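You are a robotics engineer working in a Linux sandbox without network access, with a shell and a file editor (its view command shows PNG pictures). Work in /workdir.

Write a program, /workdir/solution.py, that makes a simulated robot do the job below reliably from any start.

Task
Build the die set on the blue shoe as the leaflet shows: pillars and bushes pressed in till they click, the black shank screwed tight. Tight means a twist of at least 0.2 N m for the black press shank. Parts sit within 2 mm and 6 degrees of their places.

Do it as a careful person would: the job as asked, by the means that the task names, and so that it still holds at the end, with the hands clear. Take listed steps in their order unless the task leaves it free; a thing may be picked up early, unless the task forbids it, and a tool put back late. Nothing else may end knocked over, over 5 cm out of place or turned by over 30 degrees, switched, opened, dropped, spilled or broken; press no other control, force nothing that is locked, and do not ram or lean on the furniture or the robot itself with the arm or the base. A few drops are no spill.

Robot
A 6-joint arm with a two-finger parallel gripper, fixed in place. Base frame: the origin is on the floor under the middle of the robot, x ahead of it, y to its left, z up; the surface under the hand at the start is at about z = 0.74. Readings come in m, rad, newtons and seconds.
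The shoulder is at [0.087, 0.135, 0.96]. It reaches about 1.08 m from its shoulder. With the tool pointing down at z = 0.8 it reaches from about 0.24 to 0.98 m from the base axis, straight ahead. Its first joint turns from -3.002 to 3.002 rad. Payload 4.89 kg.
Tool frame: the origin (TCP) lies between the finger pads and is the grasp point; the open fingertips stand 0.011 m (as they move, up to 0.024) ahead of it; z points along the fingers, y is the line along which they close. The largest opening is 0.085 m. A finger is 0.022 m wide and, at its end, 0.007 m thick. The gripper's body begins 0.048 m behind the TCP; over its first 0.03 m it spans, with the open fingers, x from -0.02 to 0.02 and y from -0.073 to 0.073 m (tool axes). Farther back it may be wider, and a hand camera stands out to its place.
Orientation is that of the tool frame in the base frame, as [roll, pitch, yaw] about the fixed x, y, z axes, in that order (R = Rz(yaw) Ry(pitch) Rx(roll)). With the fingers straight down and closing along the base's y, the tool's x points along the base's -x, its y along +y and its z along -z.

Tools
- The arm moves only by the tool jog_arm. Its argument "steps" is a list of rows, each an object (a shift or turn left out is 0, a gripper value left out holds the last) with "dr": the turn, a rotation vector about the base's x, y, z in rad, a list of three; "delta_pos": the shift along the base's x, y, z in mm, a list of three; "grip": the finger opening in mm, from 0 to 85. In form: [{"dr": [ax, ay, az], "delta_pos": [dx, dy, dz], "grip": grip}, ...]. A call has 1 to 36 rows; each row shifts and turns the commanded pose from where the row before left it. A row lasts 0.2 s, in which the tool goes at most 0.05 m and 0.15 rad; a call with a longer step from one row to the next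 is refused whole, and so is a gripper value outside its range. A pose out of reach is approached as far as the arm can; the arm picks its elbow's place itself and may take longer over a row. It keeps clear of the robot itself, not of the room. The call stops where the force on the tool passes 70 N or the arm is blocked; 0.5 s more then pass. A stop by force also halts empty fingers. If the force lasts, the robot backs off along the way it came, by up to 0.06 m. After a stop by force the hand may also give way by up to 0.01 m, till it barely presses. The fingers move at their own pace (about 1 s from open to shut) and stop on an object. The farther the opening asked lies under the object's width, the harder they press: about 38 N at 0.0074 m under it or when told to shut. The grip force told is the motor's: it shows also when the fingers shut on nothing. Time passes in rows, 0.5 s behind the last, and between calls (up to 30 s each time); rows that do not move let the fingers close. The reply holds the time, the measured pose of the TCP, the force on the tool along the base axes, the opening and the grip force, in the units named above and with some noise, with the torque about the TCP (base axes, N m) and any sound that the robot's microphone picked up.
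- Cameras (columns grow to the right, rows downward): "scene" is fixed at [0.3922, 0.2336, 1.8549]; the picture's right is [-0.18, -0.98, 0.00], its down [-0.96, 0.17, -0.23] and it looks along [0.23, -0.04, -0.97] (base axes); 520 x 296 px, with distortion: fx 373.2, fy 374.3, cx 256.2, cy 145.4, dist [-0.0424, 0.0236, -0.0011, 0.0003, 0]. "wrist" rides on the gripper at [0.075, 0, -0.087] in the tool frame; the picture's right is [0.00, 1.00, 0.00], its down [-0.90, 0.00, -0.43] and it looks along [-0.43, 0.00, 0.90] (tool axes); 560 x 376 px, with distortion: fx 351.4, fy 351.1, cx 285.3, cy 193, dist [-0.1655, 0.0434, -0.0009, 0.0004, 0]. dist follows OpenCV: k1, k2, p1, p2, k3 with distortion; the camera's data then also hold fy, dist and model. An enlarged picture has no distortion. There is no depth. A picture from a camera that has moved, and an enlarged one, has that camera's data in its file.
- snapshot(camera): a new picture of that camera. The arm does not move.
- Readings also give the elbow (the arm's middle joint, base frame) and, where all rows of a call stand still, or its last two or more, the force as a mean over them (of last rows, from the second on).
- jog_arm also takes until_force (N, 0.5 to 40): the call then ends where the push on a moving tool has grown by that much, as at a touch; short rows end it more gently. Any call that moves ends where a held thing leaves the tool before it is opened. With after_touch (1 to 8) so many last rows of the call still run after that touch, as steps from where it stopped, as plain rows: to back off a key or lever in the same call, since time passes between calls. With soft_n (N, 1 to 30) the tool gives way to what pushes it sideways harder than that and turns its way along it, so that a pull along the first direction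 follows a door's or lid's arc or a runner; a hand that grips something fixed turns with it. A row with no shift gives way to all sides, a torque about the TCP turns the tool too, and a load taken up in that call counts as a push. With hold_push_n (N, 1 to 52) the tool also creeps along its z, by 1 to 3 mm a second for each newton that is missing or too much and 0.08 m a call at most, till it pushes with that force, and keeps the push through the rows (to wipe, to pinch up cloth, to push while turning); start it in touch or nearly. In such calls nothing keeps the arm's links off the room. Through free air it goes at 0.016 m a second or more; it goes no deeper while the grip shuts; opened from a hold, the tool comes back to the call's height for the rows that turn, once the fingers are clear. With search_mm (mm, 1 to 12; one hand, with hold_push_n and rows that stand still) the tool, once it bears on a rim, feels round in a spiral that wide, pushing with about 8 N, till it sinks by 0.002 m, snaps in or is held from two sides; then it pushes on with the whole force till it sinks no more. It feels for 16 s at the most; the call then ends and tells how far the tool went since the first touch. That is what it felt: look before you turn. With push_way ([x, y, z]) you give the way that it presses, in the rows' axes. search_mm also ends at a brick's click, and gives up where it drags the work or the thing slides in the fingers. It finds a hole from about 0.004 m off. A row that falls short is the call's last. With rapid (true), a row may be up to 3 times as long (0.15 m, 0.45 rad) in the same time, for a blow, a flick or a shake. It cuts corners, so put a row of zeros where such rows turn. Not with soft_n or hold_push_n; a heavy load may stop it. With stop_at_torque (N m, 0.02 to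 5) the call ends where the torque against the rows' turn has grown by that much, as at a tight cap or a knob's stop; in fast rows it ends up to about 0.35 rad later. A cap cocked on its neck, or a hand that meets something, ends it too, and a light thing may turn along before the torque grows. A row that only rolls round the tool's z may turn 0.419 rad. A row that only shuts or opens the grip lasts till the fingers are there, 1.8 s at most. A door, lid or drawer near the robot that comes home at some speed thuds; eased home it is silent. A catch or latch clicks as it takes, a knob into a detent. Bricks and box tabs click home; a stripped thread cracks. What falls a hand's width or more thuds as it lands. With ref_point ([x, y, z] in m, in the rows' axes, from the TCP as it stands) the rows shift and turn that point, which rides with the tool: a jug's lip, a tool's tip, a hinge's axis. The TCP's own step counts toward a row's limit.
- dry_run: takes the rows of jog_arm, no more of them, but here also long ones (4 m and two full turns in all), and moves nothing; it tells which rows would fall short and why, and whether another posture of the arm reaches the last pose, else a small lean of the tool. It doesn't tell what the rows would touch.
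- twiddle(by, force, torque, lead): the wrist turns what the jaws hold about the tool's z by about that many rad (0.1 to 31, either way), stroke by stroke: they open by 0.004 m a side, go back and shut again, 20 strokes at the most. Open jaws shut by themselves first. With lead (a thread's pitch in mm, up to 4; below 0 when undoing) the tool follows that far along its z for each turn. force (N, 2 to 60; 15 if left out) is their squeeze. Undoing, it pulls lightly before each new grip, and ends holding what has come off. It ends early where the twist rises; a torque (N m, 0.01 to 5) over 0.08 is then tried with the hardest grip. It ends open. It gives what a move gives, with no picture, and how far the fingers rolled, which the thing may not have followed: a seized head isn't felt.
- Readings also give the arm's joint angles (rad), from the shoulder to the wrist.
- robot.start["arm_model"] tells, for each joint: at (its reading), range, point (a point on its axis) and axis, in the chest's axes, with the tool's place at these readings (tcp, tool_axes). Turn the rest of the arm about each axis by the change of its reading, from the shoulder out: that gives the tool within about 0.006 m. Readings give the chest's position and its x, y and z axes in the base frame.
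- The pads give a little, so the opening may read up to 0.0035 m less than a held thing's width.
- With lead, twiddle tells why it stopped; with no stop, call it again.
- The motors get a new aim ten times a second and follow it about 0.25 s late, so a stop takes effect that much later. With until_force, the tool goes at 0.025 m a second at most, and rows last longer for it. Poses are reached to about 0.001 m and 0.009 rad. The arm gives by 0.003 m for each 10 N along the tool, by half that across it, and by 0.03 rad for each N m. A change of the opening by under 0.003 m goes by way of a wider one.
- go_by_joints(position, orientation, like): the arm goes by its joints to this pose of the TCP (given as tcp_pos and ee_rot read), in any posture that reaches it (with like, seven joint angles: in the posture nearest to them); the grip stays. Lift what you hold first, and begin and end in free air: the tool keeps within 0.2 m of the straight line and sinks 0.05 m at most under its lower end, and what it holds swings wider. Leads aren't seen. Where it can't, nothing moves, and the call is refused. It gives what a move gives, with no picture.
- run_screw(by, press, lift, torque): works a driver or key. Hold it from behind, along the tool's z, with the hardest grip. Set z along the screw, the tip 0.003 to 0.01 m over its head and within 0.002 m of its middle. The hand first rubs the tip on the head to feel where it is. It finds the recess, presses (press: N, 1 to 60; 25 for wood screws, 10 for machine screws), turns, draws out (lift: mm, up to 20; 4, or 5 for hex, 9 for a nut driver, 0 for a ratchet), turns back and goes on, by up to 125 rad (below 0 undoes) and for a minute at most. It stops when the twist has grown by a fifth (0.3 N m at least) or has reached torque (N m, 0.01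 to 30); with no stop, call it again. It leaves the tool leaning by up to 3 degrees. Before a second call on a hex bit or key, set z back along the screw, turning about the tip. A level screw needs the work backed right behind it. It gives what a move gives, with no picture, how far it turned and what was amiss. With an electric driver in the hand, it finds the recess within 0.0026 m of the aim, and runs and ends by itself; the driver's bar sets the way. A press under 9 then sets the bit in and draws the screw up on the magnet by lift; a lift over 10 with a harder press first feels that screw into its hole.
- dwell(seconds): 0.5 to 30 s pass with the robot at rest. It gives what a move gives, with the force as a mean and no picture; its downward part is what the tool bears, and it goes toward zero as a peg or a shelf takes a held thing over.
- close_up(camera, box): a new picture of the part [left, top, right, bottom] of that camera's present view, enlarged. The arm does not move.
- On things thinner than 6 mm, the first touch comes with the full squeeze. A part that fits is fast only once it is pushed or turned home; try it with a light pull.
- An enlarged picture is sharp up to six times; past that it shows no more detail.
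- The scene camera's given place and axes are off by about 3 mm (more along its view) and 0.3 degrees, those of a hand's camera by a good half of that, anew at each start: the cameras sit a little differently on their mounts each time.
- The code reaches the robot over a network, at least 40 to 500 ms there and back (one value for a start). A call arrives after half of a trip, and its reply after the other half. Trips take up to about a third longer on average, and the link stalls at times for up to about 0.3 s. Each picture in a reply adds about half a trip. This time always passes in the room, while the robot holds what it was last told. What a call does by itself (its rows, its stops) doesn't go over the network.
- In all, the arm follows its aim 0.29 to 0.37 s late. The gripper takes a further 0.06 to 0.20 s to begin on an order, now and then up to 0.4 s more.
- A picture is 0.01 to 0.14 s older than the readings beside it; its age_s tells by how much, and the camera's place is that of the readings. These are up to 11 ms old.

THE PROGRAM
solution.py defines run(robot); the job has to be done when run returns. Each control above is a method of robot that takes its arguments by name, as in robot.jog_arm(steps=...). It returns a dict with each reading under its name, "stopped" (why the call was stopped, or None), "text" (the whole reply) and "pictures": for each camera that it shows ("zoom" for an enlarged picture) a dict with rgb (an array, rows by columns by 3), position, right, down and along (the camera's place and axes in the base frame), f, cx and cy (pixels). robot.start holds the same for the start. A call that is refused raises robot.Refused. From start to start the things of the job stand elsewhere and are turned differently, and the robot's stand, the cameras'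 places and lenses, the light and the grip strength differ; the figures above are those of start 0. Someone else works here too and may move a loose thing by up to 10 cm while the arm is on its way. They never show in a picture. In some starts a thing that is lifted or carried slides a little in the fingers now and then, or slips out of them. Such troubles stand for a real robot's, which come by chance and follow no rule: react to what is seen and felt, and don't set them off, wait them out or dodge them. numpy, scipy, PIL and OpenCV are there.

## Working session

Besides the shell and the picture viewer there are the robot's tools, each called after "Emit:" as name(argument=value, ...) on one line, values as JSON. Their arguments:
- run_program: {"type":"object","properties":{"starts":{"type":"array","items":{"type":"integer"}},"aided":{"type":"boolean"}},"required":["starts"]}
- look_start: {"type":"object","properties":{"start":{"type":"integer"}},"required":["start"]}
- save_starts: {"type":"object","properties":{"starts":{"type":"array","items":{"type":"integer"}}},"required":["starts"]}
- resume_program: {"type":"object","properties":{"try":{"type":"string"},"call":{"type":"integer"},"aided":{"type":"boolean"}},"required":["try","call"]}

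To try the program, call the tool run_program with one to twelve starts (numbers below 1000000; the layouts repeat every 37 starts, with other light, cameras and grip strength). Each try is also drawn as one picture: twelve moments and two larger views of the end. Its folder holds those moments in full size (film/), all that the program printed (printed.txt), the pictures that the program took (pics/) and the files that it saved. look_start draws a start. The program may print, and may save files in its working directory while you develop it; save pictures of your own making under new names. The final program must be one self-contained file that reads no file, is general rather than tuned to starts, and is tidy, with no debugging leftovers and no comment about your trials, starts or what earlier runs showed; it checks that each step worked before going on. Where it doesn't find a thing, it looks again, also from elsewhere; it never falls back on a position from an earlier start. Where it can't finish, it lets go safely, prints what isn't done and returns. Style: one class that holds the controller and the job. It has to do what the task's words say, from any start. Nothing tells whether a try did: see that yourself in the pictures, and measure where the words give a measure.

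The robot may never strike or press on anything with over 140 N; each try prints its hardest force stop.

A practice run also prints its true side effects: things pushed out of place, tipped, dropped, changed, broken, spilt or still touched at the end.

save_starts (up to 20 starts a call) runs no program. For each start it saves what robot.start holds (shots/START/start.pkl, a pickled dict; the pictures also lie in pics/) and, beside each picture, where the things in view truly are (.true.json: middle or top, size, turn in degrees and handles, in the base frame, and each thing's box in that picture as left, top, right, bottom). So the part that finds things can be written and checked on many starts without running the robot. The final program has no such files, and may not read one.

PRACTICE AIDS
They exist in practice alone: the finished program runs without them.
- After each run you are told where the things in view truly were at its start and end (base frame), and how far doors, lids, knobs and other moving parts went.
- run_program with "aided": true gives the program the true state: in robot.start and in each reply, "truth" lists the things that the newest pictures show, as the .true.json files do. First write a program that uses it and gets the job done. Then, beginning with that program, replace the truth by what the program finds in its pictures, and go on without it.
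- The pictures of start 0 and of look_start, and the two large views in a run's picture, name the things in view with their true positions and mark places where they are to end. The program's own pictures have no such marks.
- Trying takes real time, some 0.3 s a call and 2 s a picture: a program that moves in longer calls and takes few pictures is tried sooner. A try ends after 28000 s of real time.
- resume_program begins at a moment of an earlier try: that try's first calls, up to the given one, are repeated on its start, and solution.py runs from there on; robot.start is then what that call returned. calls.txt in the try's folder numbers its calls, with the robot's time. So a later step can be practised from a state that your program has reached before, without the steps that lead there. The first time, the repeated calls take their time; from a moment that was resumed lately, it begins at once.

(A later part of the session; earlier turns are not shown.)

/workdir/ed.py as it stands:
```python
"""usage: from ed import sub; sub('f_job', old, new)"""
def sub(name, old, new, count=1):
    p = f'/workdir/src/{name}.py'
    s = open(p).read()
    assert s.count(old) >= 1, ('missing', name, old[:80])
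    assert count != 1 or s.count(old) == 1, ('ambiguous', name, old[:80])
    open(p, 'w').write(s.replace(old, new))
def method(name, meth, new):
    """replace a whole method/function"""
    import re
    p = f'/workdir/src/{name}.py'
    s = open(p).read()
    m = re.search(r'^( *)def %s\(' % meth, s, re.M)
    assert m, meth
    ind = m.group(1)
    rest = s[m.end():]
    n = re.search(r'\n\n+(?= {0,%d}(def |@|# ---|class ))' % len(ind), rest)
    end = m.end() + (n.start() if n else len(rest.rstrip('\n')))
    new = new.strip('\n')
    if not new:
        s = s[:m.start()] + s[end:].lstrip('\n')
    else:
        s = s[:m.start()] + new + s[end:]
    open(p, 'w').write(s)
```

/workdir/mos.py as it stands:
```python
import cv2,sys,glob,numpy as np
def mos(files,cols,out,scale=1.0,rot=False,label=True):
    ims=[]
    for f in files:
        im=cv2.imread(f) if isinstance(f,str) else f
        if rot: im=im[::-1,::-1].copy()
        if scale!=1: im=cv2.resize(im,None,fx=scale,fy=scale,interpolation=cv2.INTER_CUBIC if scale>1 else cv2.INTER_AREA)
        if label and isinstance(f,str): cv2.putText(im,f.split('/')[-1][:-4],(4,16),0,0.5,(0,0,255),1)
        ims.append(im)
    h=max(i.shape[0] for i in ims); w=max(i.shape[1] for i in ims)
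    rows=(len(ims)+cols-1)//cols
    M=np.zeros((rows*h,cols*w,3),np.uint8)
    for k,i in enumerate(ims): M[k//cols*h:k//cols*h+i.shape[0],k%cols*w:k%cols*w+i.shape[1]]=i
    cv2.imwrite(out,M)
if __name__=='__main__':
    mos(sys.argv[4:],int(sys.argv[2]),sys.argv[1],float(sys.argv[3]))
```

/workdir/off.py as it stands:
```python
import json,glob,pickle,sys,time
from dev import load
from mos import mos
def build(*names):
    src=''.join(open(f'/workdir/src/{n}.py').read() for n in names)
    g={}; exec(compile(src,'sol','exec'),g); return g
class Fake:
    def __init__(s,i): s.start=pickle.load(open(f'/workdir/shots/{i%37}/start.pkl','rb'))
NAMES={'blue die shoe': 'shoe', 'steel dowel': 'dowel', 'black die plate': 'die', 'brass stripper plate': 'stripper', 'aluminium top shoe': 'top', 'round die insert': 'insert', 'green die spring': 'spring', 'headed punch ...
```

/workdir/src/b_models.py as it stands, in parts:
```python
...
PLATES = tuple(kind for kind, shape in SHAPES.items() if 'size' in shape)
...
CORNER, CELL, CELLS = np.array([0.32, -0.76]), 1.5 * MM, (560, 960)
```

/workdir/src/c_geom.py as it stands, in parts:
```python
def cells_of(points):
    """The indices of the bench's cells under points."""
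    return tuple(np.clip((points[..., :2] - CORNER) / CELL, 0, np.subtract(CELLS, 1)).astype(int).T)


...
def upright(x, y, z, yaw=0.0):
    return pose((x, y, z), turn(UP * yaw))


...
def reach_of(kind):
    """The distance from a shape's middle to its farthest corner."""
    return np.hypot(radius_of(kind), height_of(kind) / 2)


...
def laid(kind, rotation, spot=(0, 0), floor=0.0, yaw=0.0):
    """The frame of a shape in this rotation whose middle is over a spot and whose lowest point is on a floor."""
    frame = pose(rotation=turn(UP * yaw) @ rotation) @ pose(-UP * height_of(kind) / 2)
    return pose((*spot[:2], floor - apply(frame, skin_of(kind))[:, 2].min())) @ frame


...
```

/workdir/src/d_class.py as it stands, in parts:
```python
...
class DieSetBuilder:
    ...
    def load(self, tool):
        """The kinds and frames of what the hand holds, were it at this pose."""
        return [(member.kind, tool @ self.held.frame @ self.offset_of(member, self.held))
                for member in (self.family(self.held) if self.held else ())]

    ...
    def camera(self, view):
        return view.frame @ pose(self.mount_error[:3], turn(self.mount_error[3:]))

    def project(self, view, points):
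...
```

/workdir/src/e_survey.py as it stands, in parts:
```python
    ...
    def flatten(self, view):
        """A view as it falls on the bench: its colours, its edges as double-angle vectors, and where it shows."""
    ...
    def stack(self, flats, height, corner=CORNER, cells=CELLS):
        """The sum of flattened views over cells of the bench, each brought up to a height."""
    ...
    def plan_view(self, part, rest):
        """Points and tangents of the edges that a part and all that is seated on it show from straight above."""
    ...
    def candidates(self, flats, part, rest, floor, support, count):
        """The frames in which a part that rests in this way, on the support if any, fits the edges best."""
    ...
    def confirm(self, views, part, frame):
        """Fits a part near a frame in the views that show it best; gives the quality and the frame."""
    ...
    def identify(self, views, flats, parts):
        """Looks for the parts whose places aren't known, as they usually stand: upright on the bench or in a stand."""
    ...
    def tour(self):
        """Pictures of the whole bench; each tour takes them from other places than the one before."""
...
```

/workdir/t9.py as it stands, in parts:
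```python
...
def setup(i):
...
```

```bash
cd /workdir && python3 - <<'E'
from ed import sub
sub('e_survey',"""            misfit = abs(np.log(max(width, length) * CELL / (2 * reach_of(kind) + 0.015)))
            found += [(0.62 - 0.3 * misfit, CORNER + centre[::-1] * CELL)] * (area > 60)
""","""            if area > 60:
                misfit = abs(np.log(max(width, length) * CELL / (2 * reach_of(kind) + 0.015)))
                found.append((0.62 - 0.3 * misfit, CORNER + centre[::-1] * CELL))
""")
E
rm v/log.txt; time python3 t9.py 3 2>&1 | tail -30; tail -30 v/log.txt | cut -c1-150; python3 - <<'E'
import json
D=json.load(open('/workdir/runs/007_start3/data.json'))
for t in D['truth']: print(t['name'],t['centre'],t.get('size'))
E
```

```text
3 survey 29 s missing ['pillar', 'shank']
  off rack [0.909 0.199 0.754] 1.000
   ['pillar 0.1 0.1s', 'die 0.1 0.0s', 'stripper 0.1 0.0s', 'bush 0.1 0.1s']
   0.0 c1 ===== 3 
   0.0 c15   found shoe [664.8 125.6 740. ] 0.70 
   0.0 c15   found rack [909.2 198.6 740. ] 0.69 
   0.0 c15   found block [ 742.6 -147.7  740. ] 0.63 
   0.0 c15   found top [658.9   8.7 740. ] 0.62 
   0.0 c15   found stripper [716.4 512.  740. ] 0.57 
   0.0 c15   found die [829.  501.9 740. ] 0.54 
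   0.0 c17   found dowel [907.  174.5 750. ] 0.67 
   0.0 c17   found dowel [902.6 130.9 750. ] 0.65 
   0.0 c17   found pillar [915.8 266.  750. ] 0.65 
   0.0 c17   found spring [653.2 278.6 740. ] 0.64 
   0.0 c17   found spring [564.2 335.4 740. ] 0.63 
   0.0 c17   found punch [733.7 219.7 740. ] 0.60 
   0.0 c17   found bush [ 974.8 -100.4  740. ] 0.57 
   0.0 c17   found insert [591.8 -80.2 740. ] 0.56 
   0.0 c17   found punch [780.3  29.4 740. ] 0.55 
   0.0 c17   found insert [ 778.4 -291.3  740. ] 0.53 
   0.0 c17   found bush [873.5  -5.  740. ] 0.53 
   0.0 c20 MISSING ['pillar', 'shank'] 
   0.0 c24   lead [1007.4   15.4] 0.51 
   0.0 c24   lead [ 848.1 -107.9] 0.47 
   0.0 c24   lead [1006.4   41.3] 0.45 
   0.0 c24   lead [ 895.3 -625.1] 0.43 
   0.0 c24   lead [ 762.5 -609.7] 0.36 
   0.0 c31   lead [ 848.1 -107.9] 0.59 
   0.0 c31   lead [ 895.3 -625.1] 0.56 
   0.0 c31   lead [341.7 406.1] 0.34 
   0.0 c31   lead [ 740.4 -564.7] 0.26 
   0.0 c31   lead [ 557.  -731.5] 0.26 
blue die shoe [0.665, 0.127, 0.751] [0.18, 0.09, 0.022]
steel dowel [0.907, 0.176, 0.772] [0.01, 0.01, 0.044]
steel dowel [0.903, 0.132, 0.772] [0.01, 0.01, 0.044]
black die plate [0.829, 0.503, 0.747] [0.09, 0.05, 0.014]
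brass stripper plate [0.716, 0.513, 0.746] [0.09, 0.05, 0.012]
aluminium top shoe [0.659, 0.01, 0.749] [0.172, 0.05, 0.018]
round die insert [0.779, -0.29, 0.747] [0.016, 0.016, 0.014]
green die spring [0.653, 0.28, 0.765] [0.031, 0.031, 0.05]
headed punch [0.734, 0.221, 0.765] [0.013, 0.013, 0.05]
round die insert [0.592, -0.079, 0.747] [0.016, 0.016, 0.014]
green die spring [0.564, 0.336, 0.765] [0.031, 0.031, 0.05]
headed punch [0.781, 0.03, 0.765] [0.013, 0.013, 0.05]
guide pillar [0.916, 0.268, 0.806] [0.016, 0.016, 0.112]
guide pillar [0.912, 0.222, 0.806] [0.016, 0.016, 0.112]
bronze guide bush [0.874, -0.004, 0.753] [0.028, 0.028, 0.026]
bronze guide bush [0.975, -0.099, 0.753] [0.028, 0.028, 0.026]
black press shank [0.847, -0.106, 0.758] [0.044, 0.044, 0.053]
short beech block [0.743, -0.146, 0.754] [0.16, 0.06, 0.028]
inner ring [0.727, -0.485, 0.756] [0.037, 0.037, 0.033]
real	0m31.062s
user	0m32.114s
sys	0m0.528s
```

```bash
cd /workdir && cat > t10.py <<'E'
from t9 import *
b,truth=setup(3)
views=b.tour(); flats=[b.flatten(v) for v in views]
loose=b.parts
b.identify(views, flats, [p for p in loose if p.kind in PLATES])
rack=[p for p in b.parts if p.kind=='rack'][0]
pil=[p for p in b.parts if p.kind=='pillar'][0]
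for f in b.candidates(flats,pil,np.eye(3),0.01,rack,8):
    q,fr=b.confirm(views,pil,f); print(f[:3,3].round(4),q,fr[:3,3].round(4))
q,fr=b.confirm(views,pil,upright(0.912,0.2205,0.75)); print(q,fr[:3,3])
for v in views: print(b.camera(v)[:3,3].round(2), b.project(v,np.array([[0.912,0.2205,0.862],[0.912,0.2205,0.77]])).round().tolist())
E
python3 t10.py
```

```text
[0.9167 0.2676 0.75  ] 0.6527549669001858 [0.9158 0.266  0.75  ]
0.6672053163977005 [0.91162179 0.22014316 0.75      ]
[0.42 0.27 1.1 ] [[-186.0, 254.0], [-84.0, 209.0]]
[0.45 0.18 1.1 ] [[321.0, 508.0], [316.0, 440.0]]
[ 0.45 -0.05  1.1 ] [[509.0, 498.0], [473.0, 430.0]]
[ 0.45 -0.28  1.1 ] [[698.0, 498.0], [617.0, 420.0]]
[ 0.42 -0.5   1.1 ] [[1105.0, 366.0], [919.0, 306.0]]
[ 0.6 -0.5  1.1] [[1642.0, -201.0], [1181.0, -104.0]]
[ 0.6  -0.33  1.1 ] [[778.0, 383.0], [676.0, 321.0]]
[ 0.6 -0.1  1.1] [[577.0, 386.0], [528.0, 330.0]]
[0.6  0.13 1.1 ] [[374.0, 404.0], [358.0, 341.0]]
[0.6  0.27 1.1 ] [[-16.0, 234.0], [42.0, 191.0]]
[0.72 0.27 1.1 ] [[139.0, 259.0], [171.0, 211.0]]
[0.77 0.08 1.1 ] [[438.0, 256.0], [405.0, 208.0]]
[ 0.77 -0.13  1.1 ] [[721.0, 178.0], [619.0, 150.0]]
[ 0.72 -0.34  1.1 ] [[1164.0, -4.0], [901.0, 17.0]]
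```

```bash
cd /workdir && ls v/mount*; cat >> t10.py <<'E'
rest=laid('pillar',np.eye(3)); pts,tan=b.plan_view(pil,rest); print(len(pts),np.unique(pts[:,2].round(4)),np.hypot(pts[:,0],pts[:,1]).round(4)[:40])
tot=b.stack(flats,0.122)
c=cells_of(np.array([0.912,0.22,0]))
f=tot[...,:2]/(tot[...,2:]+0.7)
im=np.linalg.norm(f,axis=2)[c[0]-60:c[0]+60,c[1]-80:c[1]+80]
print(tot[c])
cv2.imwrite('a.png',cv2.resize((np.clip(im,0,1)*255).astype(np.uint8),None,fx=5,fy=5,interpolation=0))
E
python3 t10.py | tail -8; diff <(sed -n '/def candidates/,/return found/p' old/src2/e_survey.py) <(sed -n '/def candidates/,/return found/p' src/e_survey.py)
```

```text
v/mount0.npy
v/mount10.npy
v/mount12.npy
v/mount14.npy
v/mount2.npy
v/mount3.npy
v/mount5.npy
v/mount6.npy
[0.72 0.27 1.1 ] [[139.0, 259.0], [171.0, 211.0]]
[0.77 0.08 1.1 ] [[438.0, 256.0], [405.0, 208.0]]
[ 0.77 -0.13  1.1 ] [[721.0, 178.0], [619.0, 150.0]]
[ 0.72 -0.34  1.1 ] [[1164.0, -4.0], [901.0, 17.0]]
33 [0.111] [0.008 0.008 0.008 0.008 0.008 0.008 0.008 0.008 0.008 0.008 0.008 0.008
 0.008 0.008 0.008 0.008 0.008 0.008 0.008 0.008 0.008 0.008 0.008 0.008
 0.008 0.008 0.008 0.008 0.008 0.008 0.008 0.008 0.008]
[0. 0. 0.]
2a3
>         rest = laid(part.kind, rest)
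5,6c6
<         tilted, halves = abs(rest[2, 2]) < 0.99, part.kind in PLATES + REVERSIBLE
<         if tilted:
---
>         if abs(rest[2, 2]) < 0.99:
9d8
<         span = (tilted or part.kind in PLATES) * (np.pi if halves else 2 * np.pi)
17c16
<         for yaw in np.linspace(0, span, int(span * reach / (2.5 * CELL)) + 1, endpoint=False):
---
>         for yaw in headings(part.kind, rest, 2.5 * CELL / reach):
```

View /workdir/v/a.png

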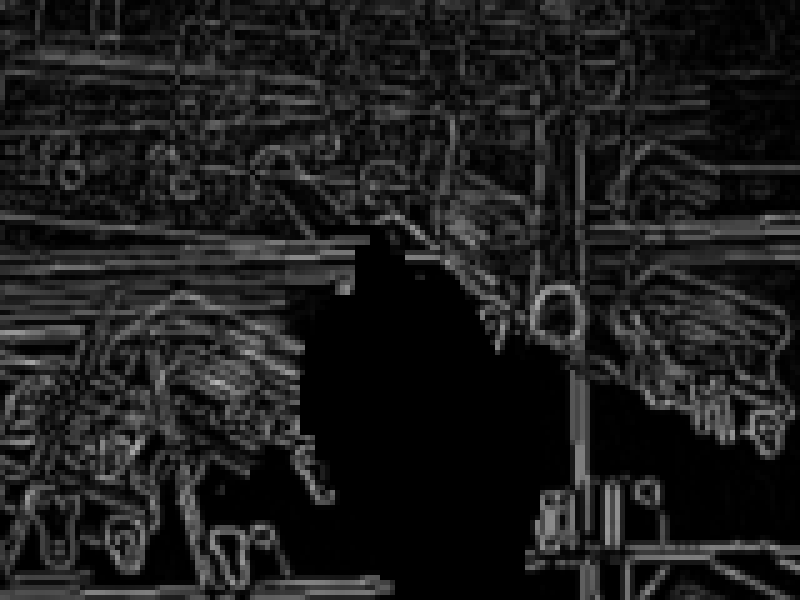

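```bash
cd /workdir && ./mk
```

```text
1756 solution.py
```

Emit:
run_program(starts=[0,6])

```text
start 0: the program ran to its end; ended at 1818 s after 899 calls; force stops 0; side effects: none; picture: runs/011_start0/film.png
truly, at the start (base frame, m): blue die shoe middle [0.595, 0.167, 0.751], turned -104.0 degrees; steel dowel middle [0.81, 0.384, 0.772], turned -66.0 degrees; steel dowel middle [0.828, 0.344, 0.772], turned -66.0 degrees; black die plate middle [0.756, 0.198, 0.747], turned 11.0 degrees; brass stripper plate middle [0.484, 0.395, 0.746], turned 42.0 degrees; aluminium top shoe middle [0.562, -0.197, 0.749], turned 115.0 degrees; round die insert middle [0.825, -0.078, 0.747], turned -104.0 degrees; green die spring middle [0.444, 0.497, 0.765], turned -54.0 degrees; headed punch middle [0.472, 0.042, 0.765], turned 124.0 degrees; round die insert middle [0.675, -0.21, 0.747], turned -166.0 degrees; green die spring middle [0.572, 0.561, 0.765], turned -50.0 degrees; headed punch middle [0.852, -0.153, 0.765], turned -177.0 degrees; guide pillar middle [0.773, 0.468, 0.806], turned -66.0 degrees; guide pillar middle [0.792, 0.426, 0.806], turned -66.0 degrees; bronze guide bush middle [0.575, 0.024, 0.753], turned 80.0 degrees; bronze guide bush middle [0.83, -0.296, 0.753], turned 168.0 degrees
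truly, at the end (base frame, m): blue die shoe middle [0.595, 0.167, 0.751], turned -104.0 degrees; steel dowel middle [0.59, 0.203, 0.772], turned -68.0 degrees; black die plate middle [0.595, 0.167, 0.769], turned 76.0 degrees; brass stripper plate middle [0.595, 0.166, 0.782], turned 76.0 degrees; aluminium top shoe middle [0.595, 0.167, 0.821], turned 76.0 degrees; green die spring middle [0.579, 0.103, 0.787], turned -54.0 degrees; headed punch middle [0.598, 0.181, 0.805], turned 132.0 degrees; green die spring middle [0.611, 0.231, 0.787], turned -46.0 degrees; headed punch middle [0.852, -0.153, 0.765], turned -177.0 degrees; guide pillar middle [0.611, 0.231, 0.8], turned -66.0 degrees; guide pillar middle [0.579, 0.103, 0.8], turned -66.0 degrees; bronze guide bush middle [0.579, 0.103, 0.827], turned 21.0 degrees; bronze guide bush middle [0.611, 0.232, 0.827], turned 175.0 degrees; black press shank middle [0.765, 0.088, 0.766], turned 75.0 degrees; short beech block middle [0.717, -0.045, 0.754], turned -90.0 degrees
Setback: the bush has been moved.
Setback: the bush is not where it was seen.
Setback: the punch does not sit in its place.
Setback: the punch can neither be gripped nor slid.
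Setback: the punch can neither be gripped nor slid.
Setback: the punch is not where it was seen.
Setback: the punch is not where it was seen.
Setback: the punch is not where it was seen.
Setback: the punch can neither be gripped nor slid.
Setback: the punch is not where it was seen.
Setback: the punch is not where it was seen.
Setback: the punch is not where it was seen.
Setback: the punch is not where it was seen.
Stopped: too many setbacks. Not done: punch, punch, shank

start 6: the program ran to its end; ended at 939 s after 606 calls; force stops 0; side effects: none; picture: runs/011_start6/film.png
truly, at the start (base frame, m): blue die shoe middle [0.582, 0.063, 0.751], turned -21.0 degrees; steel dowel middle [0.846, 0.093, 0.772], turned -74.0 degrees; black die plate middle [0.69, 0.251, 0.747], turned 97.0 degrees; brass stripper plate middle [0.661, -0.227, 0.746], turned 80.0 degrees; aluminium top shoe middle [0.793, -0.442, 0.749], turned -176.0 degrees; round die insert middle [0.539, -0.51, 0.747], turned 157.0 degrees; green die spring middle [0.779, 0.364, 0.765], turned 22.0 degrees; headed punch middle [0.797, -0.176, 0.765], turned -155.0 degrees; round die insert middle [0.663, -0.14, 0.747], turned -70.0 degrees; green die spring middle [0.721, 0.402, 0.765], turned 77.0 degrees; headed punch middle [0.58, -0.329, 0.765], turned -78.0 degrees; guide pillar middle [0.809, 0.224, 0.806], turned -74.0 degrees; guide pillar middle [0.821, 0.18, 0.806], turned -74.0 degrees; bronze guide bush middle [0.788, -0.527, 0.753], turned -133.0 degrees; bronze guide bush middle [0.515, -0.255, 0.753], turned -178.0 degrees; black press shank middle [0.738, -0.076, 0.766], turned 79.0 degrees
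truly, at the end (base frame, m): blue die shoe middle [0.582, 0.064, 0.751], turned -21.0 degrees; black die plate middle [0.582, 0.064, 0.769], turned -21.0 degrees; brass stripper plate middle [0.582, 0.064, 0.782], turned -21.0 degrees; aluminium top shoe middle [0.582, 0.064, 0.821], turned -21.0 degrees; guide pillar middle [0.643, 0.04, 0.8], turned -80.0 degrees; guide pillar middle [0.52, 0.087, 0.8], turned -79.0 degrees; bronze guide bush middle [0.52, 0.087, 0.827], turned 2.0 degrees; bronze guide bush middle [0.643, 0.04, 0.827], turned -32.0 degrees; black press shank middle [0.582, 0.064, 0.847], turned 83.0 degrees; inner ring middle [0.677, -0.635, 0.756], turned -90.0 degrees
Setback: the bush has slipped out of the fingers.
The die set is built.
```

```bash
cd /workdir; ./lg 011_start0 170 | grep -n -i -E "SETBACK|expect|examine|seated punch|ease|pop" | head -80
```

```text
126: 640.8 c53 expect bush 0.01 463 d053
127: 640.8 c53 SETBACK the bush has been moved 
130: 647.8 c54 SETBACK the bush is not where it was seen 
131: 655.1 c55 examine bush [ 830.3 -296.3] rest 0.02 [ 851.4 -279.1  753.5] 78.00 
132: 655.1 c61 examine bush [ 830.3 -296.3] lean 0.02 [ 851.4 -279.1  753.5] 78.00 
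149: 781.9 c70 expect shoe 0.00 0 d063
152: 797.6 c70   ease [595.8 166.3 857.1] [0.  0.6 0.1] 0.00 0 
153: 817.8 c70   ease [595.3 167.1 851.7] [-0.1  0.6  1.2] -0.01 0 
154: 819.9 c70   ease [595.2 167.2 850.1] [-0.6  1.2  2.2] -0.04 0 
155: 821.9 c70   ease [595.2 167.2 850.1] [-0.8  1.1 -0.5] 0.02 0 
168: 901.0 c74 seated punch [ 0.1 -0.   7.3 -0.   0.4  0. ] 0.15 d068
169: 904.6 c74 seated punch [ 0.3  0.  10.4 -0.   0.5 -0.1] 0.58 d069
170: 904.6 c74 SETBACK the punch does not sit in its place 
176: 943.9 c85 examine punch [485.5 293. ] rest 0.02 [508.2 271.9 745.4] 87.00 
177: 943.9 c90 examine punch [485.5 293. ] lean 0.02 [508.2 271.9 745.4] 87.00 
184:1024.7 c104 examine punch [597.5 179.2] rest 0.51 [577.7 190.8 793.4] 87.00 d071 d072
189:1039.0 c126 SETBACK the punch can neither be gripped nor slid 
193:1060.8 c143 SETBACK the punch can neither be gripped nor slid 
197:1085.9 c148 SETBACK the punch is not where it was seen 
198:1094.0 c150 examine punch [577.4 186.2] rest 0.37 [577.2 190.8 793.4] 87.00 d078 d079
199:1094.0 c167 examine punch [577.4 186.2] lean 0.39 [583.9 182.9 845.2] 113.01 d080 d081
206:1177.7 c180 examine punch [596.7 179.9] rest 0.46 [619.5 199.9 835.4] 87.00 d082 d083
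207:1177.7 c198 examine punch [596.7 179.9] lean 0.46 [619.5 199.9 835.4] 87.00 d084 d085
211:1211.5 c206 SETBACK the punch is not where it was seen 
212:1218.1 c209 examine punch [619.5 199.9] rest 0.32 [621.7 178.3 793.4] 87.00 d088 d089
213:1218.1 c226 examine punch [619.5 199.9] lean 0.39 [615.7 223.9 847.8] 116.90 d090 d091
220:1310.7 c240 examine punch [597.7 179.6] rest 0.48 [577.5 190.8 793.4] 87.00 d092 d093
221:1310.7 c257 examine punch [597.7 179.6] lean 0.48 [577.5 190.8 793.4] 87.00 d094 d095
225:1341.3 c264 SETBACK the punch is not where it was seen 
226:1348.5 c267 examine punch [577.5 190.8] rest 0.38 [590.4 206.9 835.4] 87.00 d098 d099
227:1348.5 c282 examine punch [577.5 190.8] lean 0.40 [573.1 171.2 792.8] 105.67 d100 d101
234:1427.7 c293 examine punch [597.  179.6] rest 0.53 [577.8 190.6 793.4] 87.00 d102 d103
239:1440.2 c311 SETBACK the punch can neither be gripped nor slid 
243:1463.0 c315 SETBACK the punch is not where it was seen 
244:1471.2 c317 examine punch [577.6 186.5] rest 0.32 [571.6 165.1 793.4] 87.00 d108 d109
245:1471.2 c330 examine punch [577.6 186.5] lean 0.37 [583.4 182.6 843.8] 108.46 d110 d111
252:1559.4 c342 examine punch [597.6 179.1] rest 0.50 [577.6 190.2 793.4] 87.00 d112 d113
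253:1559.4 c356 examine punch [597.6 179.1] lean 0.50 [577.6 190.2 793.4] 87.00 d114 d115
257:1588.1 c364 SETBACK the punch is not where it was seen 
258:1595.6 c366 examine punch [577.6 190.2] rest 0.36 [590.4 208.9 835.4] 87.00 d118 d119
259:1595.6 c381 examine punch [577.6 190.2] lean 0.36 [586.9 208.6 786.3] 33.49 d120 d121
266:1675.7 c392 examine punch [597.  179.6] rest 0.47 [577.6 190.4 793.4] 87.00 d122 d123
267:1675.7 c408 examine punch [597.  179.6] lean 0.47 [577.6 190.4 793.4] 87.00 d124 d125
271:1703.8 c414 SETBACK the punch is not where it was seen 
272:1710.9 c416 examine punch [577.6 190.4] rest 0.34 [590.2 207.4 835.4] 87.00 d128 d129
273:1710.9 c431 examine punch [577.6 190.4] lean 0.34 [590.2 207.4 835.4] 87.00 d130 d131
280:1799.3 c443 examine punch [597.7 179.6] rest 0.51 [579.5 196.9 793.4] 87.00 d132 d133
284:1812.9 c450 SETBACK the punch is not where it was seen 
```

```bash
cd /workdir && ./lg 011_start0 190 | sed -n '145,196p'; python3 mos.py v/a.png 3 0.9 runs/011_start0/d06[3-9].jpg runs/011_start0/d07[12].jpg
```

```text
 771.1 c69 gripped [ 562.3 -197.7  763.7] [-0.3  0.1  0.3] [0.2, -0.03, 0.02] open 49.9 37.70 
 771.1 c69 measure top [ 0.2 -0.1  0.  -0.1] 0.62 d061
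 771.1 c69 ref [ 0.1 -0.8 -2.7] 0.62 0.73 hold [ 0.5 21.1 -3.5] 
 778.8 c70 measure shoe [-0.2  0.2  0.  -0.8] 0.66 d062
 781.9 c70 expect shoe 0.00 0 d063
 789.8 c70 slot top [595.1 166.2 812. ] short 0.00 
 789.8 c70 above [595.6 166.1 858.1] [ 0.1 -0.2 -5.9] [0.01, 0.01, -0.01] open 49.9 37.90 
 797.6 c70   ease [595.8 166.3 857.1] [0.  0.6 0.1] 0.00 0 
 817.8 c70   ease [595.3 167.1 851.7] [-0.1  0.6  1.2] -0.01 0 
 819.9 c70   ease [595.2 167.2 850.1] [-0.6  1.2  2.2] -0.04 0 
 821.9 c70   ease [595.2 167.2 850.1] [-0.8  1.1 -0.5] 0.02 0 
 830.1 c70 pushed [595.4 167.5 811.4] [-2.6 -0.1  8. ] [-0.04, 0.16, -0.02] open 49.9 37.00 
 837.6 c70 seated top [ 0.1  0.9 -0.2 -0.5 -0.  -1. ] 0.79 d064
 840.9 c71 measure punch [ 0.3 -0.4 -0.   0. ] 0.73 d065
 853.0 c71 gripped [472.   41.1 802.4] [-0.3 -0.   0.1] [0.01, -0.05, 0.0] open 12.8 37.70 
 853.0 c71 measure punch [ 0.1  0.2 -0.   0. ] 0.60 d066
 853.0 c71 ref [ 0.1 -0.1 -2.7] 0.60 0.57 hold [ 0.1 24.6 -4. ] 
 860.4 c73 measure shoe [ 0.3  0.8  0.  -0.1] 0.68 d067
 869.5 c73 slot punch [598.4 179.8 780. ] short 12.56 
 869.5 c73 above [598.2 179.8 832.6] [0.5 0.3 0.2] [0.0, 0.01, 0.0] open 12.8 37.50 
 875.4 c73 pushed [599.1 179.9 791.1] [-2.9  0.2 13.2] [-0.11, 0.25, 0.03] open 12.8 37.30 
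 889.3 c74 pressed 7.6 [597.8 179.8 861.6] [-4.4 -0.4 16.5] [0.04, 0.13, -0.03] open 0.0 5.90 
 898.1 c74 pressed 7.5 [598.3 180.1 861.5] [-8.2 -1.  35.6] [0.05, 0.36, -0.08] open 0.5 8.10 
 901.0 c74 seated punch [ 0.1 -0.   7.3 -0.   0.4  0. ] 0.15 d068
 904.6 c74 seated punch [ 0.3  0.  10.4 -0.   0.5 -0.1] 0.58 d069
 904.6 c74 SETBACK the punch does not sit in its place 
 907.2 c79 grasp punch 100.00 None None 
 913.4 c79 measure punch [ 0.3  0.1 -0.   0. ] 0.56 d070
 913.4 c84 grasp punch 100.00 None None 
 931.6 c84 touch [598.5 180.2 861.8] [-0.8  0.   4.9] [0.02, 0.02, -0.01] open 0.1 27.90 
 937.9 c84 dragged [484.  293.5 821.7] [ 0.   0.4 -0.2] [0.0, 0.0, 0.02] open 0.1 30.60 
 943.9 c85 examine punch [485.5 293. ] rest 0.02 [508.2 271.9 745.4] 87.00 
 943.9 c90 examine punch [485.5 293. ] lean 0.02 [508.2 271.9 745.4] 87.00 
1006.4 c97 MISSING ['punch'] 
1006.4 c102   lead [597.5 179.2] 0.35 
1006.4 c102   lead [566.6 144.4] 0.35 
1006.4 c102   lead [485.5 293. ] 0.30 
1006.4 c102   lead [450.5 293. ] 0.27 
1006.4 c102   lead [520.5 293. ] 0.27 
1024.7 c104 examine punch [597.5 179.2] rest 0.51 [577.7 190.8 793.4] 87.00 d071 d072
1024.7 c111 grasp punch 100.00 None None 
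1035.8 c112 measure punch [ 0.1  0.4 -0.  24.7] 0.28 d073
1039.0 c112 measure punch [-0.  -4.4  0.   2.6] 0.39 d074
1039.0 c115 grasp punch 100.00 None None 
1039.0 c126 SETBACK the punch can neither be gripped nor slid 
1055.6 c129 grasp punch 100.00 None None 
1060.8 c129 measure punch [-0.3 -0.2  0.  -1.9] 0.41 d075
1060.8 c133 grasp punch 100.00 None None 
1060.8 c143 SETBACK the punch can neither be gripped nor slid 
1077.4 c147 grasp punch 100.00 None None 
1082.6 c147 measure punch [-0.5  0.4  0.  28.4] 0.28 d076
1085.9 c148 measure punch [ 0.4  4.5 -0.  23.6] 0.29 d077
```

View /workdir/v/a.png

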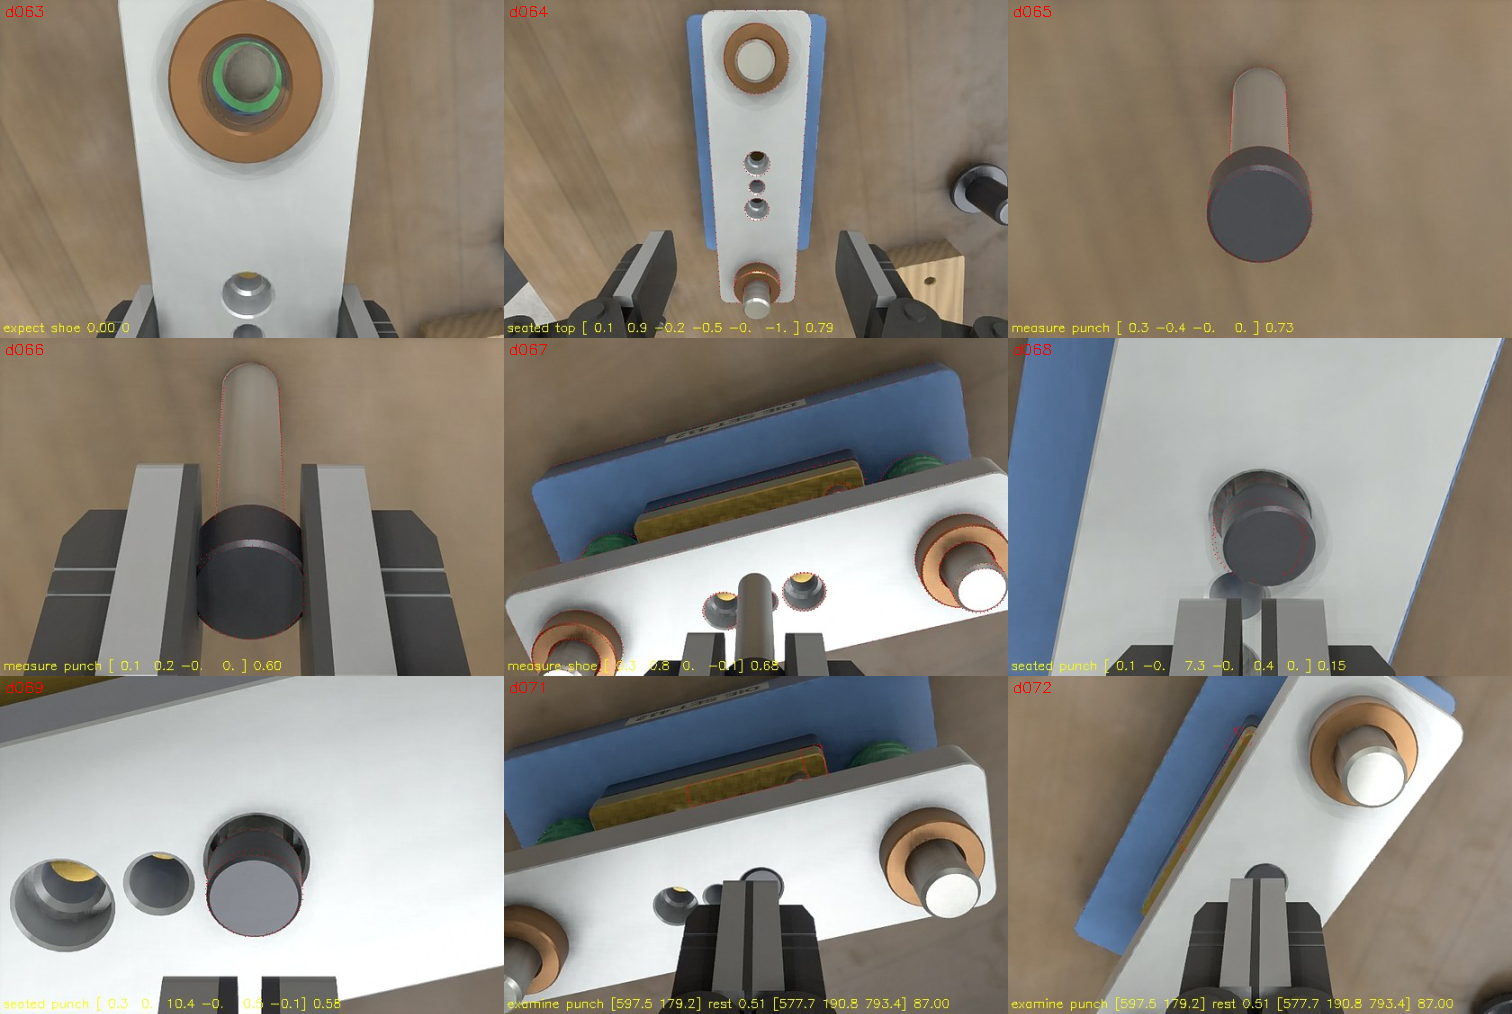

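```bash
cd /workdir && ./lg 011_start6 170 | grep -v -E " measure | ref |found|above|slot|gripped" | head -90
```

```text
  67.4 c8 calibrated [ 1.9 -1.3  0.   0.3 -1.1  1.5 -0.7 -0.5 -0.3 -1.1] 0.74 [582.3  63.4 740. ] 159.49 5 d001 d002 d003 d004 d005
  67.4 c26 MISSING [] 
 113.1 c27 pushed [643.4  40.5 744.2] [-3.6  0.8 11.6] [0.06, 0.15, -0.02] open 15.5 37.10 
 119.2 c27 seated pillar [-0.4  0.2 -0.3  0.  -1.3 -1.2] 0.81 d009
 149.3 c28 pushed [520.1  87.5 744. ] [-4.  0. 12.] [-0.04, 0.17, 0.0] open 15.6 36.60 
 155.4 c29 seated pillar [-0.   0.6  0.1  0.  -1.2 -1.8] 0.69 d013
 188.5 c32 pushed [618.6  64.8 749.7] [-3.   0.8 13.2] [0.02, 0.14, 0.03] open 10.0 36.20 
 188.5 c32 hold dowel [0. 0. 0.] 0.00 0.00 d017
 194.2 c32 seated dowel [-0.1  0.   0.2  0.  -0.  -0.1] 0.65 d018
 224.9 c35 pushed [545.2  62.5 750. ] [-3.   1.7 12.9] [0.03, 0.08, -0.04] open 10.1 37.00 
 224.9 c35 hold dowel [ -0.1   0.2 -16.3] 0.43 0.54 d022
 230.8 c35 seated dowel [-0.1  0.2  0.3  0.  -0.5 -0.4] 0.63 d023
 251.5 c36 SLID die [ 0.2  6.7 13. ] 0.06 0.64 d027
 262.0 c37 pushed [582.7  63.5 762. ] [-5.6  0.1  8.8] [-0.18, 0.22, -0.11] open 49.9 36.30 
 267.9 c37 seated die [0.7 0.  0.  3.4 1.2 0.5] 0.68 d028
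 301.2 c39 pushed [596.3  58.5 769.7] [-3.3  0.4 13.1] [0.01, 0.12, -0.01] open 15.8 36.50 
 314.7 c40 pressed -0.0 [596.1  58.1 800. ] [-4.1  0.5 16.9] [-0.01, 0.17, -0.06] open 5.6 0.40 
 317.5 c40 seated insert [ 0.4  0.2  2.5  0.   0.7 -0.1] 0.60 d032
 348.1 c42 pushed [569.6  69.1 770.8] [-3.5 -0.1 13. ] [0.05, 0.1, 0.06] open 15.6 36.70 
 360.4 c43 pressed 0.2 [569.6  67.4 800.2] [-4.   0.3 17. ] [0.06, 0.15, 0.0] open 5.8 0.20 
 363.3 c43 seated insert [-0.   0.6  1.5  0.  -0.1 -0.3] 0.66 d036
 392.3 c44 pushed [582.8  64.1 775.8] [-2.8  0.5  8.9] [-0.04, 0.04, 0.01] open 49.4 36.90 
 397.8 c45 seated stripper [ 1.2  0.6 -0.7  5.1 -0.5 -0.2] 0.71 d040
 404.5 c46 expect spring 0.45 361 d042
 435.6 c48 pushed [644.3  40.1 762.2] [-2.6 -2.4 11.6] [0.06, 0.08, 0.0] open 32.1 37.10 
 435.6 c48 hold spring [ -1.    0.4 -20.5] 0.42 0.44 d045
 441.3 c48 seated spring [ 0.5 -0.7 -1.   0.  -3.   0.2] 0.59 d046
 447.8 c49 expect spring 0.42 361 d048
 476.7 c51 pushed [521.6  86.8 761.9] [-1.2  0.9 11.6] [0.03, 0.08, 0.03] open 31.8 37.10 
 482.8 c51 seated spring [ 0.6  0.2 -1.  -0.  -6.1 -1. ] 0.63 d051
 513.2 c53 pushed [ 728.8 -447.1  742.3] [-2.9  1.2  7.9] [0.15, 0.0, -0.03] open 28.7 36.70 
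 528.5 c53 pressed -0.0 [ 727.7 -448.3  792.2] [-3.6  2.8 15.8] [0.22, 0.05, 0.01] open 18.8 0.90 
 531.2 c53 seated bush [ 2.   0.5 -0.1 -0.   2.3  0. ] 0.68 d055
 544.6 c54 SETBACK the bush has slipped out of the fingers 
 549.2 c56 examine bush [ 789.1 -526. ] rest 0.49 [ 799.  -506.8  753.5] 78.00 d058 d059
 549.2 c62 examine bush [ 789.1 -526. ] lean 0.51 [ 798.9 -506.7  753.8] 77.25 d060 d061
 549.2 c63 grasp bush 3.19 [  -2.3   19.  -800. ] 43.00 
 560.5 c64 grasp bush 3.16 [  -2.3   19.  -800. ] 43.00 
 585.1 c65 pushed [ 860.  -436.1  750.6] [-2.   2.5 12.2] [0.18, 0.0, 0.03] open 28.4 36.80 
 602.5 c65 pressed -0.3 [ 861.8 -442.9  793.7] [-2.2  0.9 15.5] [0.13, 0.24, 0.0] open 18.8 0.50 
 605.2 c65 seated bush [ 0.   0.1 -0.5  0.   0.3 -0.7] 0.64 d065
 629.8 c67 expect shoe 0.00 0 d069
 639.0 c67   ease [582.7  63.3 858. ] [-0.3 -0.5 -0.2] 0.03 0 
 649.5 c67   ease [583.5  64.6 854.4] [-0.2 -0.6 -0.3] 0.03 0 
 651.2 c67   ease [582.8  63.3 853.6] [-0.4 -0.4 -0.3] -0.03 0 
 653.0 c67   ease [582.8  64.4 853.1] [-0.1 -0.5  0. ] -0.02 0 
 656.5 c67   ease [583.   63.2 852.7] [-0.5 -0.   0.8] -0.01 0 
 658.2 c67   ease [582.8  63.2 852.1] [-1.2 -0.   3.2] -0.06 0 
 660.0 c67   ease [582.6  63.3 851.9] [-0.8 -0.4  1.5] -0.06 0 
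 661.7 c67   ease [582.5  63.3 851.7] [-0.9  0.1  0.8] 0.04 0 
 663.5 c67   ease [582.5  63.3 851.7] [-1.1  0.3  0.6] 0.00 0 
 665.2 c67   ease [582.3  63.8 850. ] [-0.4 -1.5  0.4] -0.08 0 
 672.5 c67 pushed [581.9  63.1 811.7] [-0.4  1.8  8.4] [-0.08, -0.03, 0.04] open 50.0 36.50 
 678.5 c67 seated top [-0.5 -0.4 -0.6 -3.9 -1.5 -0.3] 0.81 d070
 713.2 c70 pushed [569.8  68.4 792.7] [-3.   0.5 12.6] [-0.1, 0.05, 0.01] open 12.5 37.20 
 727.9 c70 pressed -0.3 [569.4  67.9 853.7] [-4.4 -0.2 16.8] [-0.04, 0.11, -0.03] open 0.1 4.90 
 730.2 c70 seated punch [-0.2 -0.6  0.1 -0.  -0.1  1.7] 0.55 d074
 762.6 c74 pushed [595.3  59.2 791.6] [-2.1 -0.2 12.6] [-0.04, 0.14, -0.01] open 12.4 37.00 
 777.7 c74 pressed -0.5 [597.   59.4 853.5] [-3.9  0.4 16.5] [-0.03, 0.09, 0.01] open 0.1 3.90 
 780.0 c74 seated punch [-0.2 -0.5 -0.7  0.  -0.2  1.4] 0.58 d078
 810.6 c77 pushed [582.1  63.6 825.5] [-2.1 -0.2  5.7] [0.08, 0.09, 0.01] open 24.7 36.90 
 876.9 c77 twiddled [582.2  63.9 823.6] [ 0.   0.3 -0.1] [-0.02, -0.04, -0.01] open 37.8 0.10 fingers rolled: 18.326 strokes: 7 
 925.0 c77 twiddled [581.9  63.4 822.3] [ 0.1 -0.1  0.1] [0.03, -0.01, -0.03] open 37.8 0.00 fingers rolled: 7.243 strokes: 5 stopped: the twist at the wrist rose to the 
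 927.9 c77 twist -176.59 [0.01, 0.02, 0.19] [-0.2 -0.1  0.4] 0 
 929.2 c77 twist -176.99 [-0.03, -0.04, 0.18] [ 0.3 -0.4  0.3] 0 
 930.6 c77 twist -177.22 [0.06, 0.09, 0.32] [0.2 0.2 0.4] 0 
 934.6 c77 seated shank [ 0.3 -0.6 -1.7 -0.  -4.4  1.5] 0.66 d082
```

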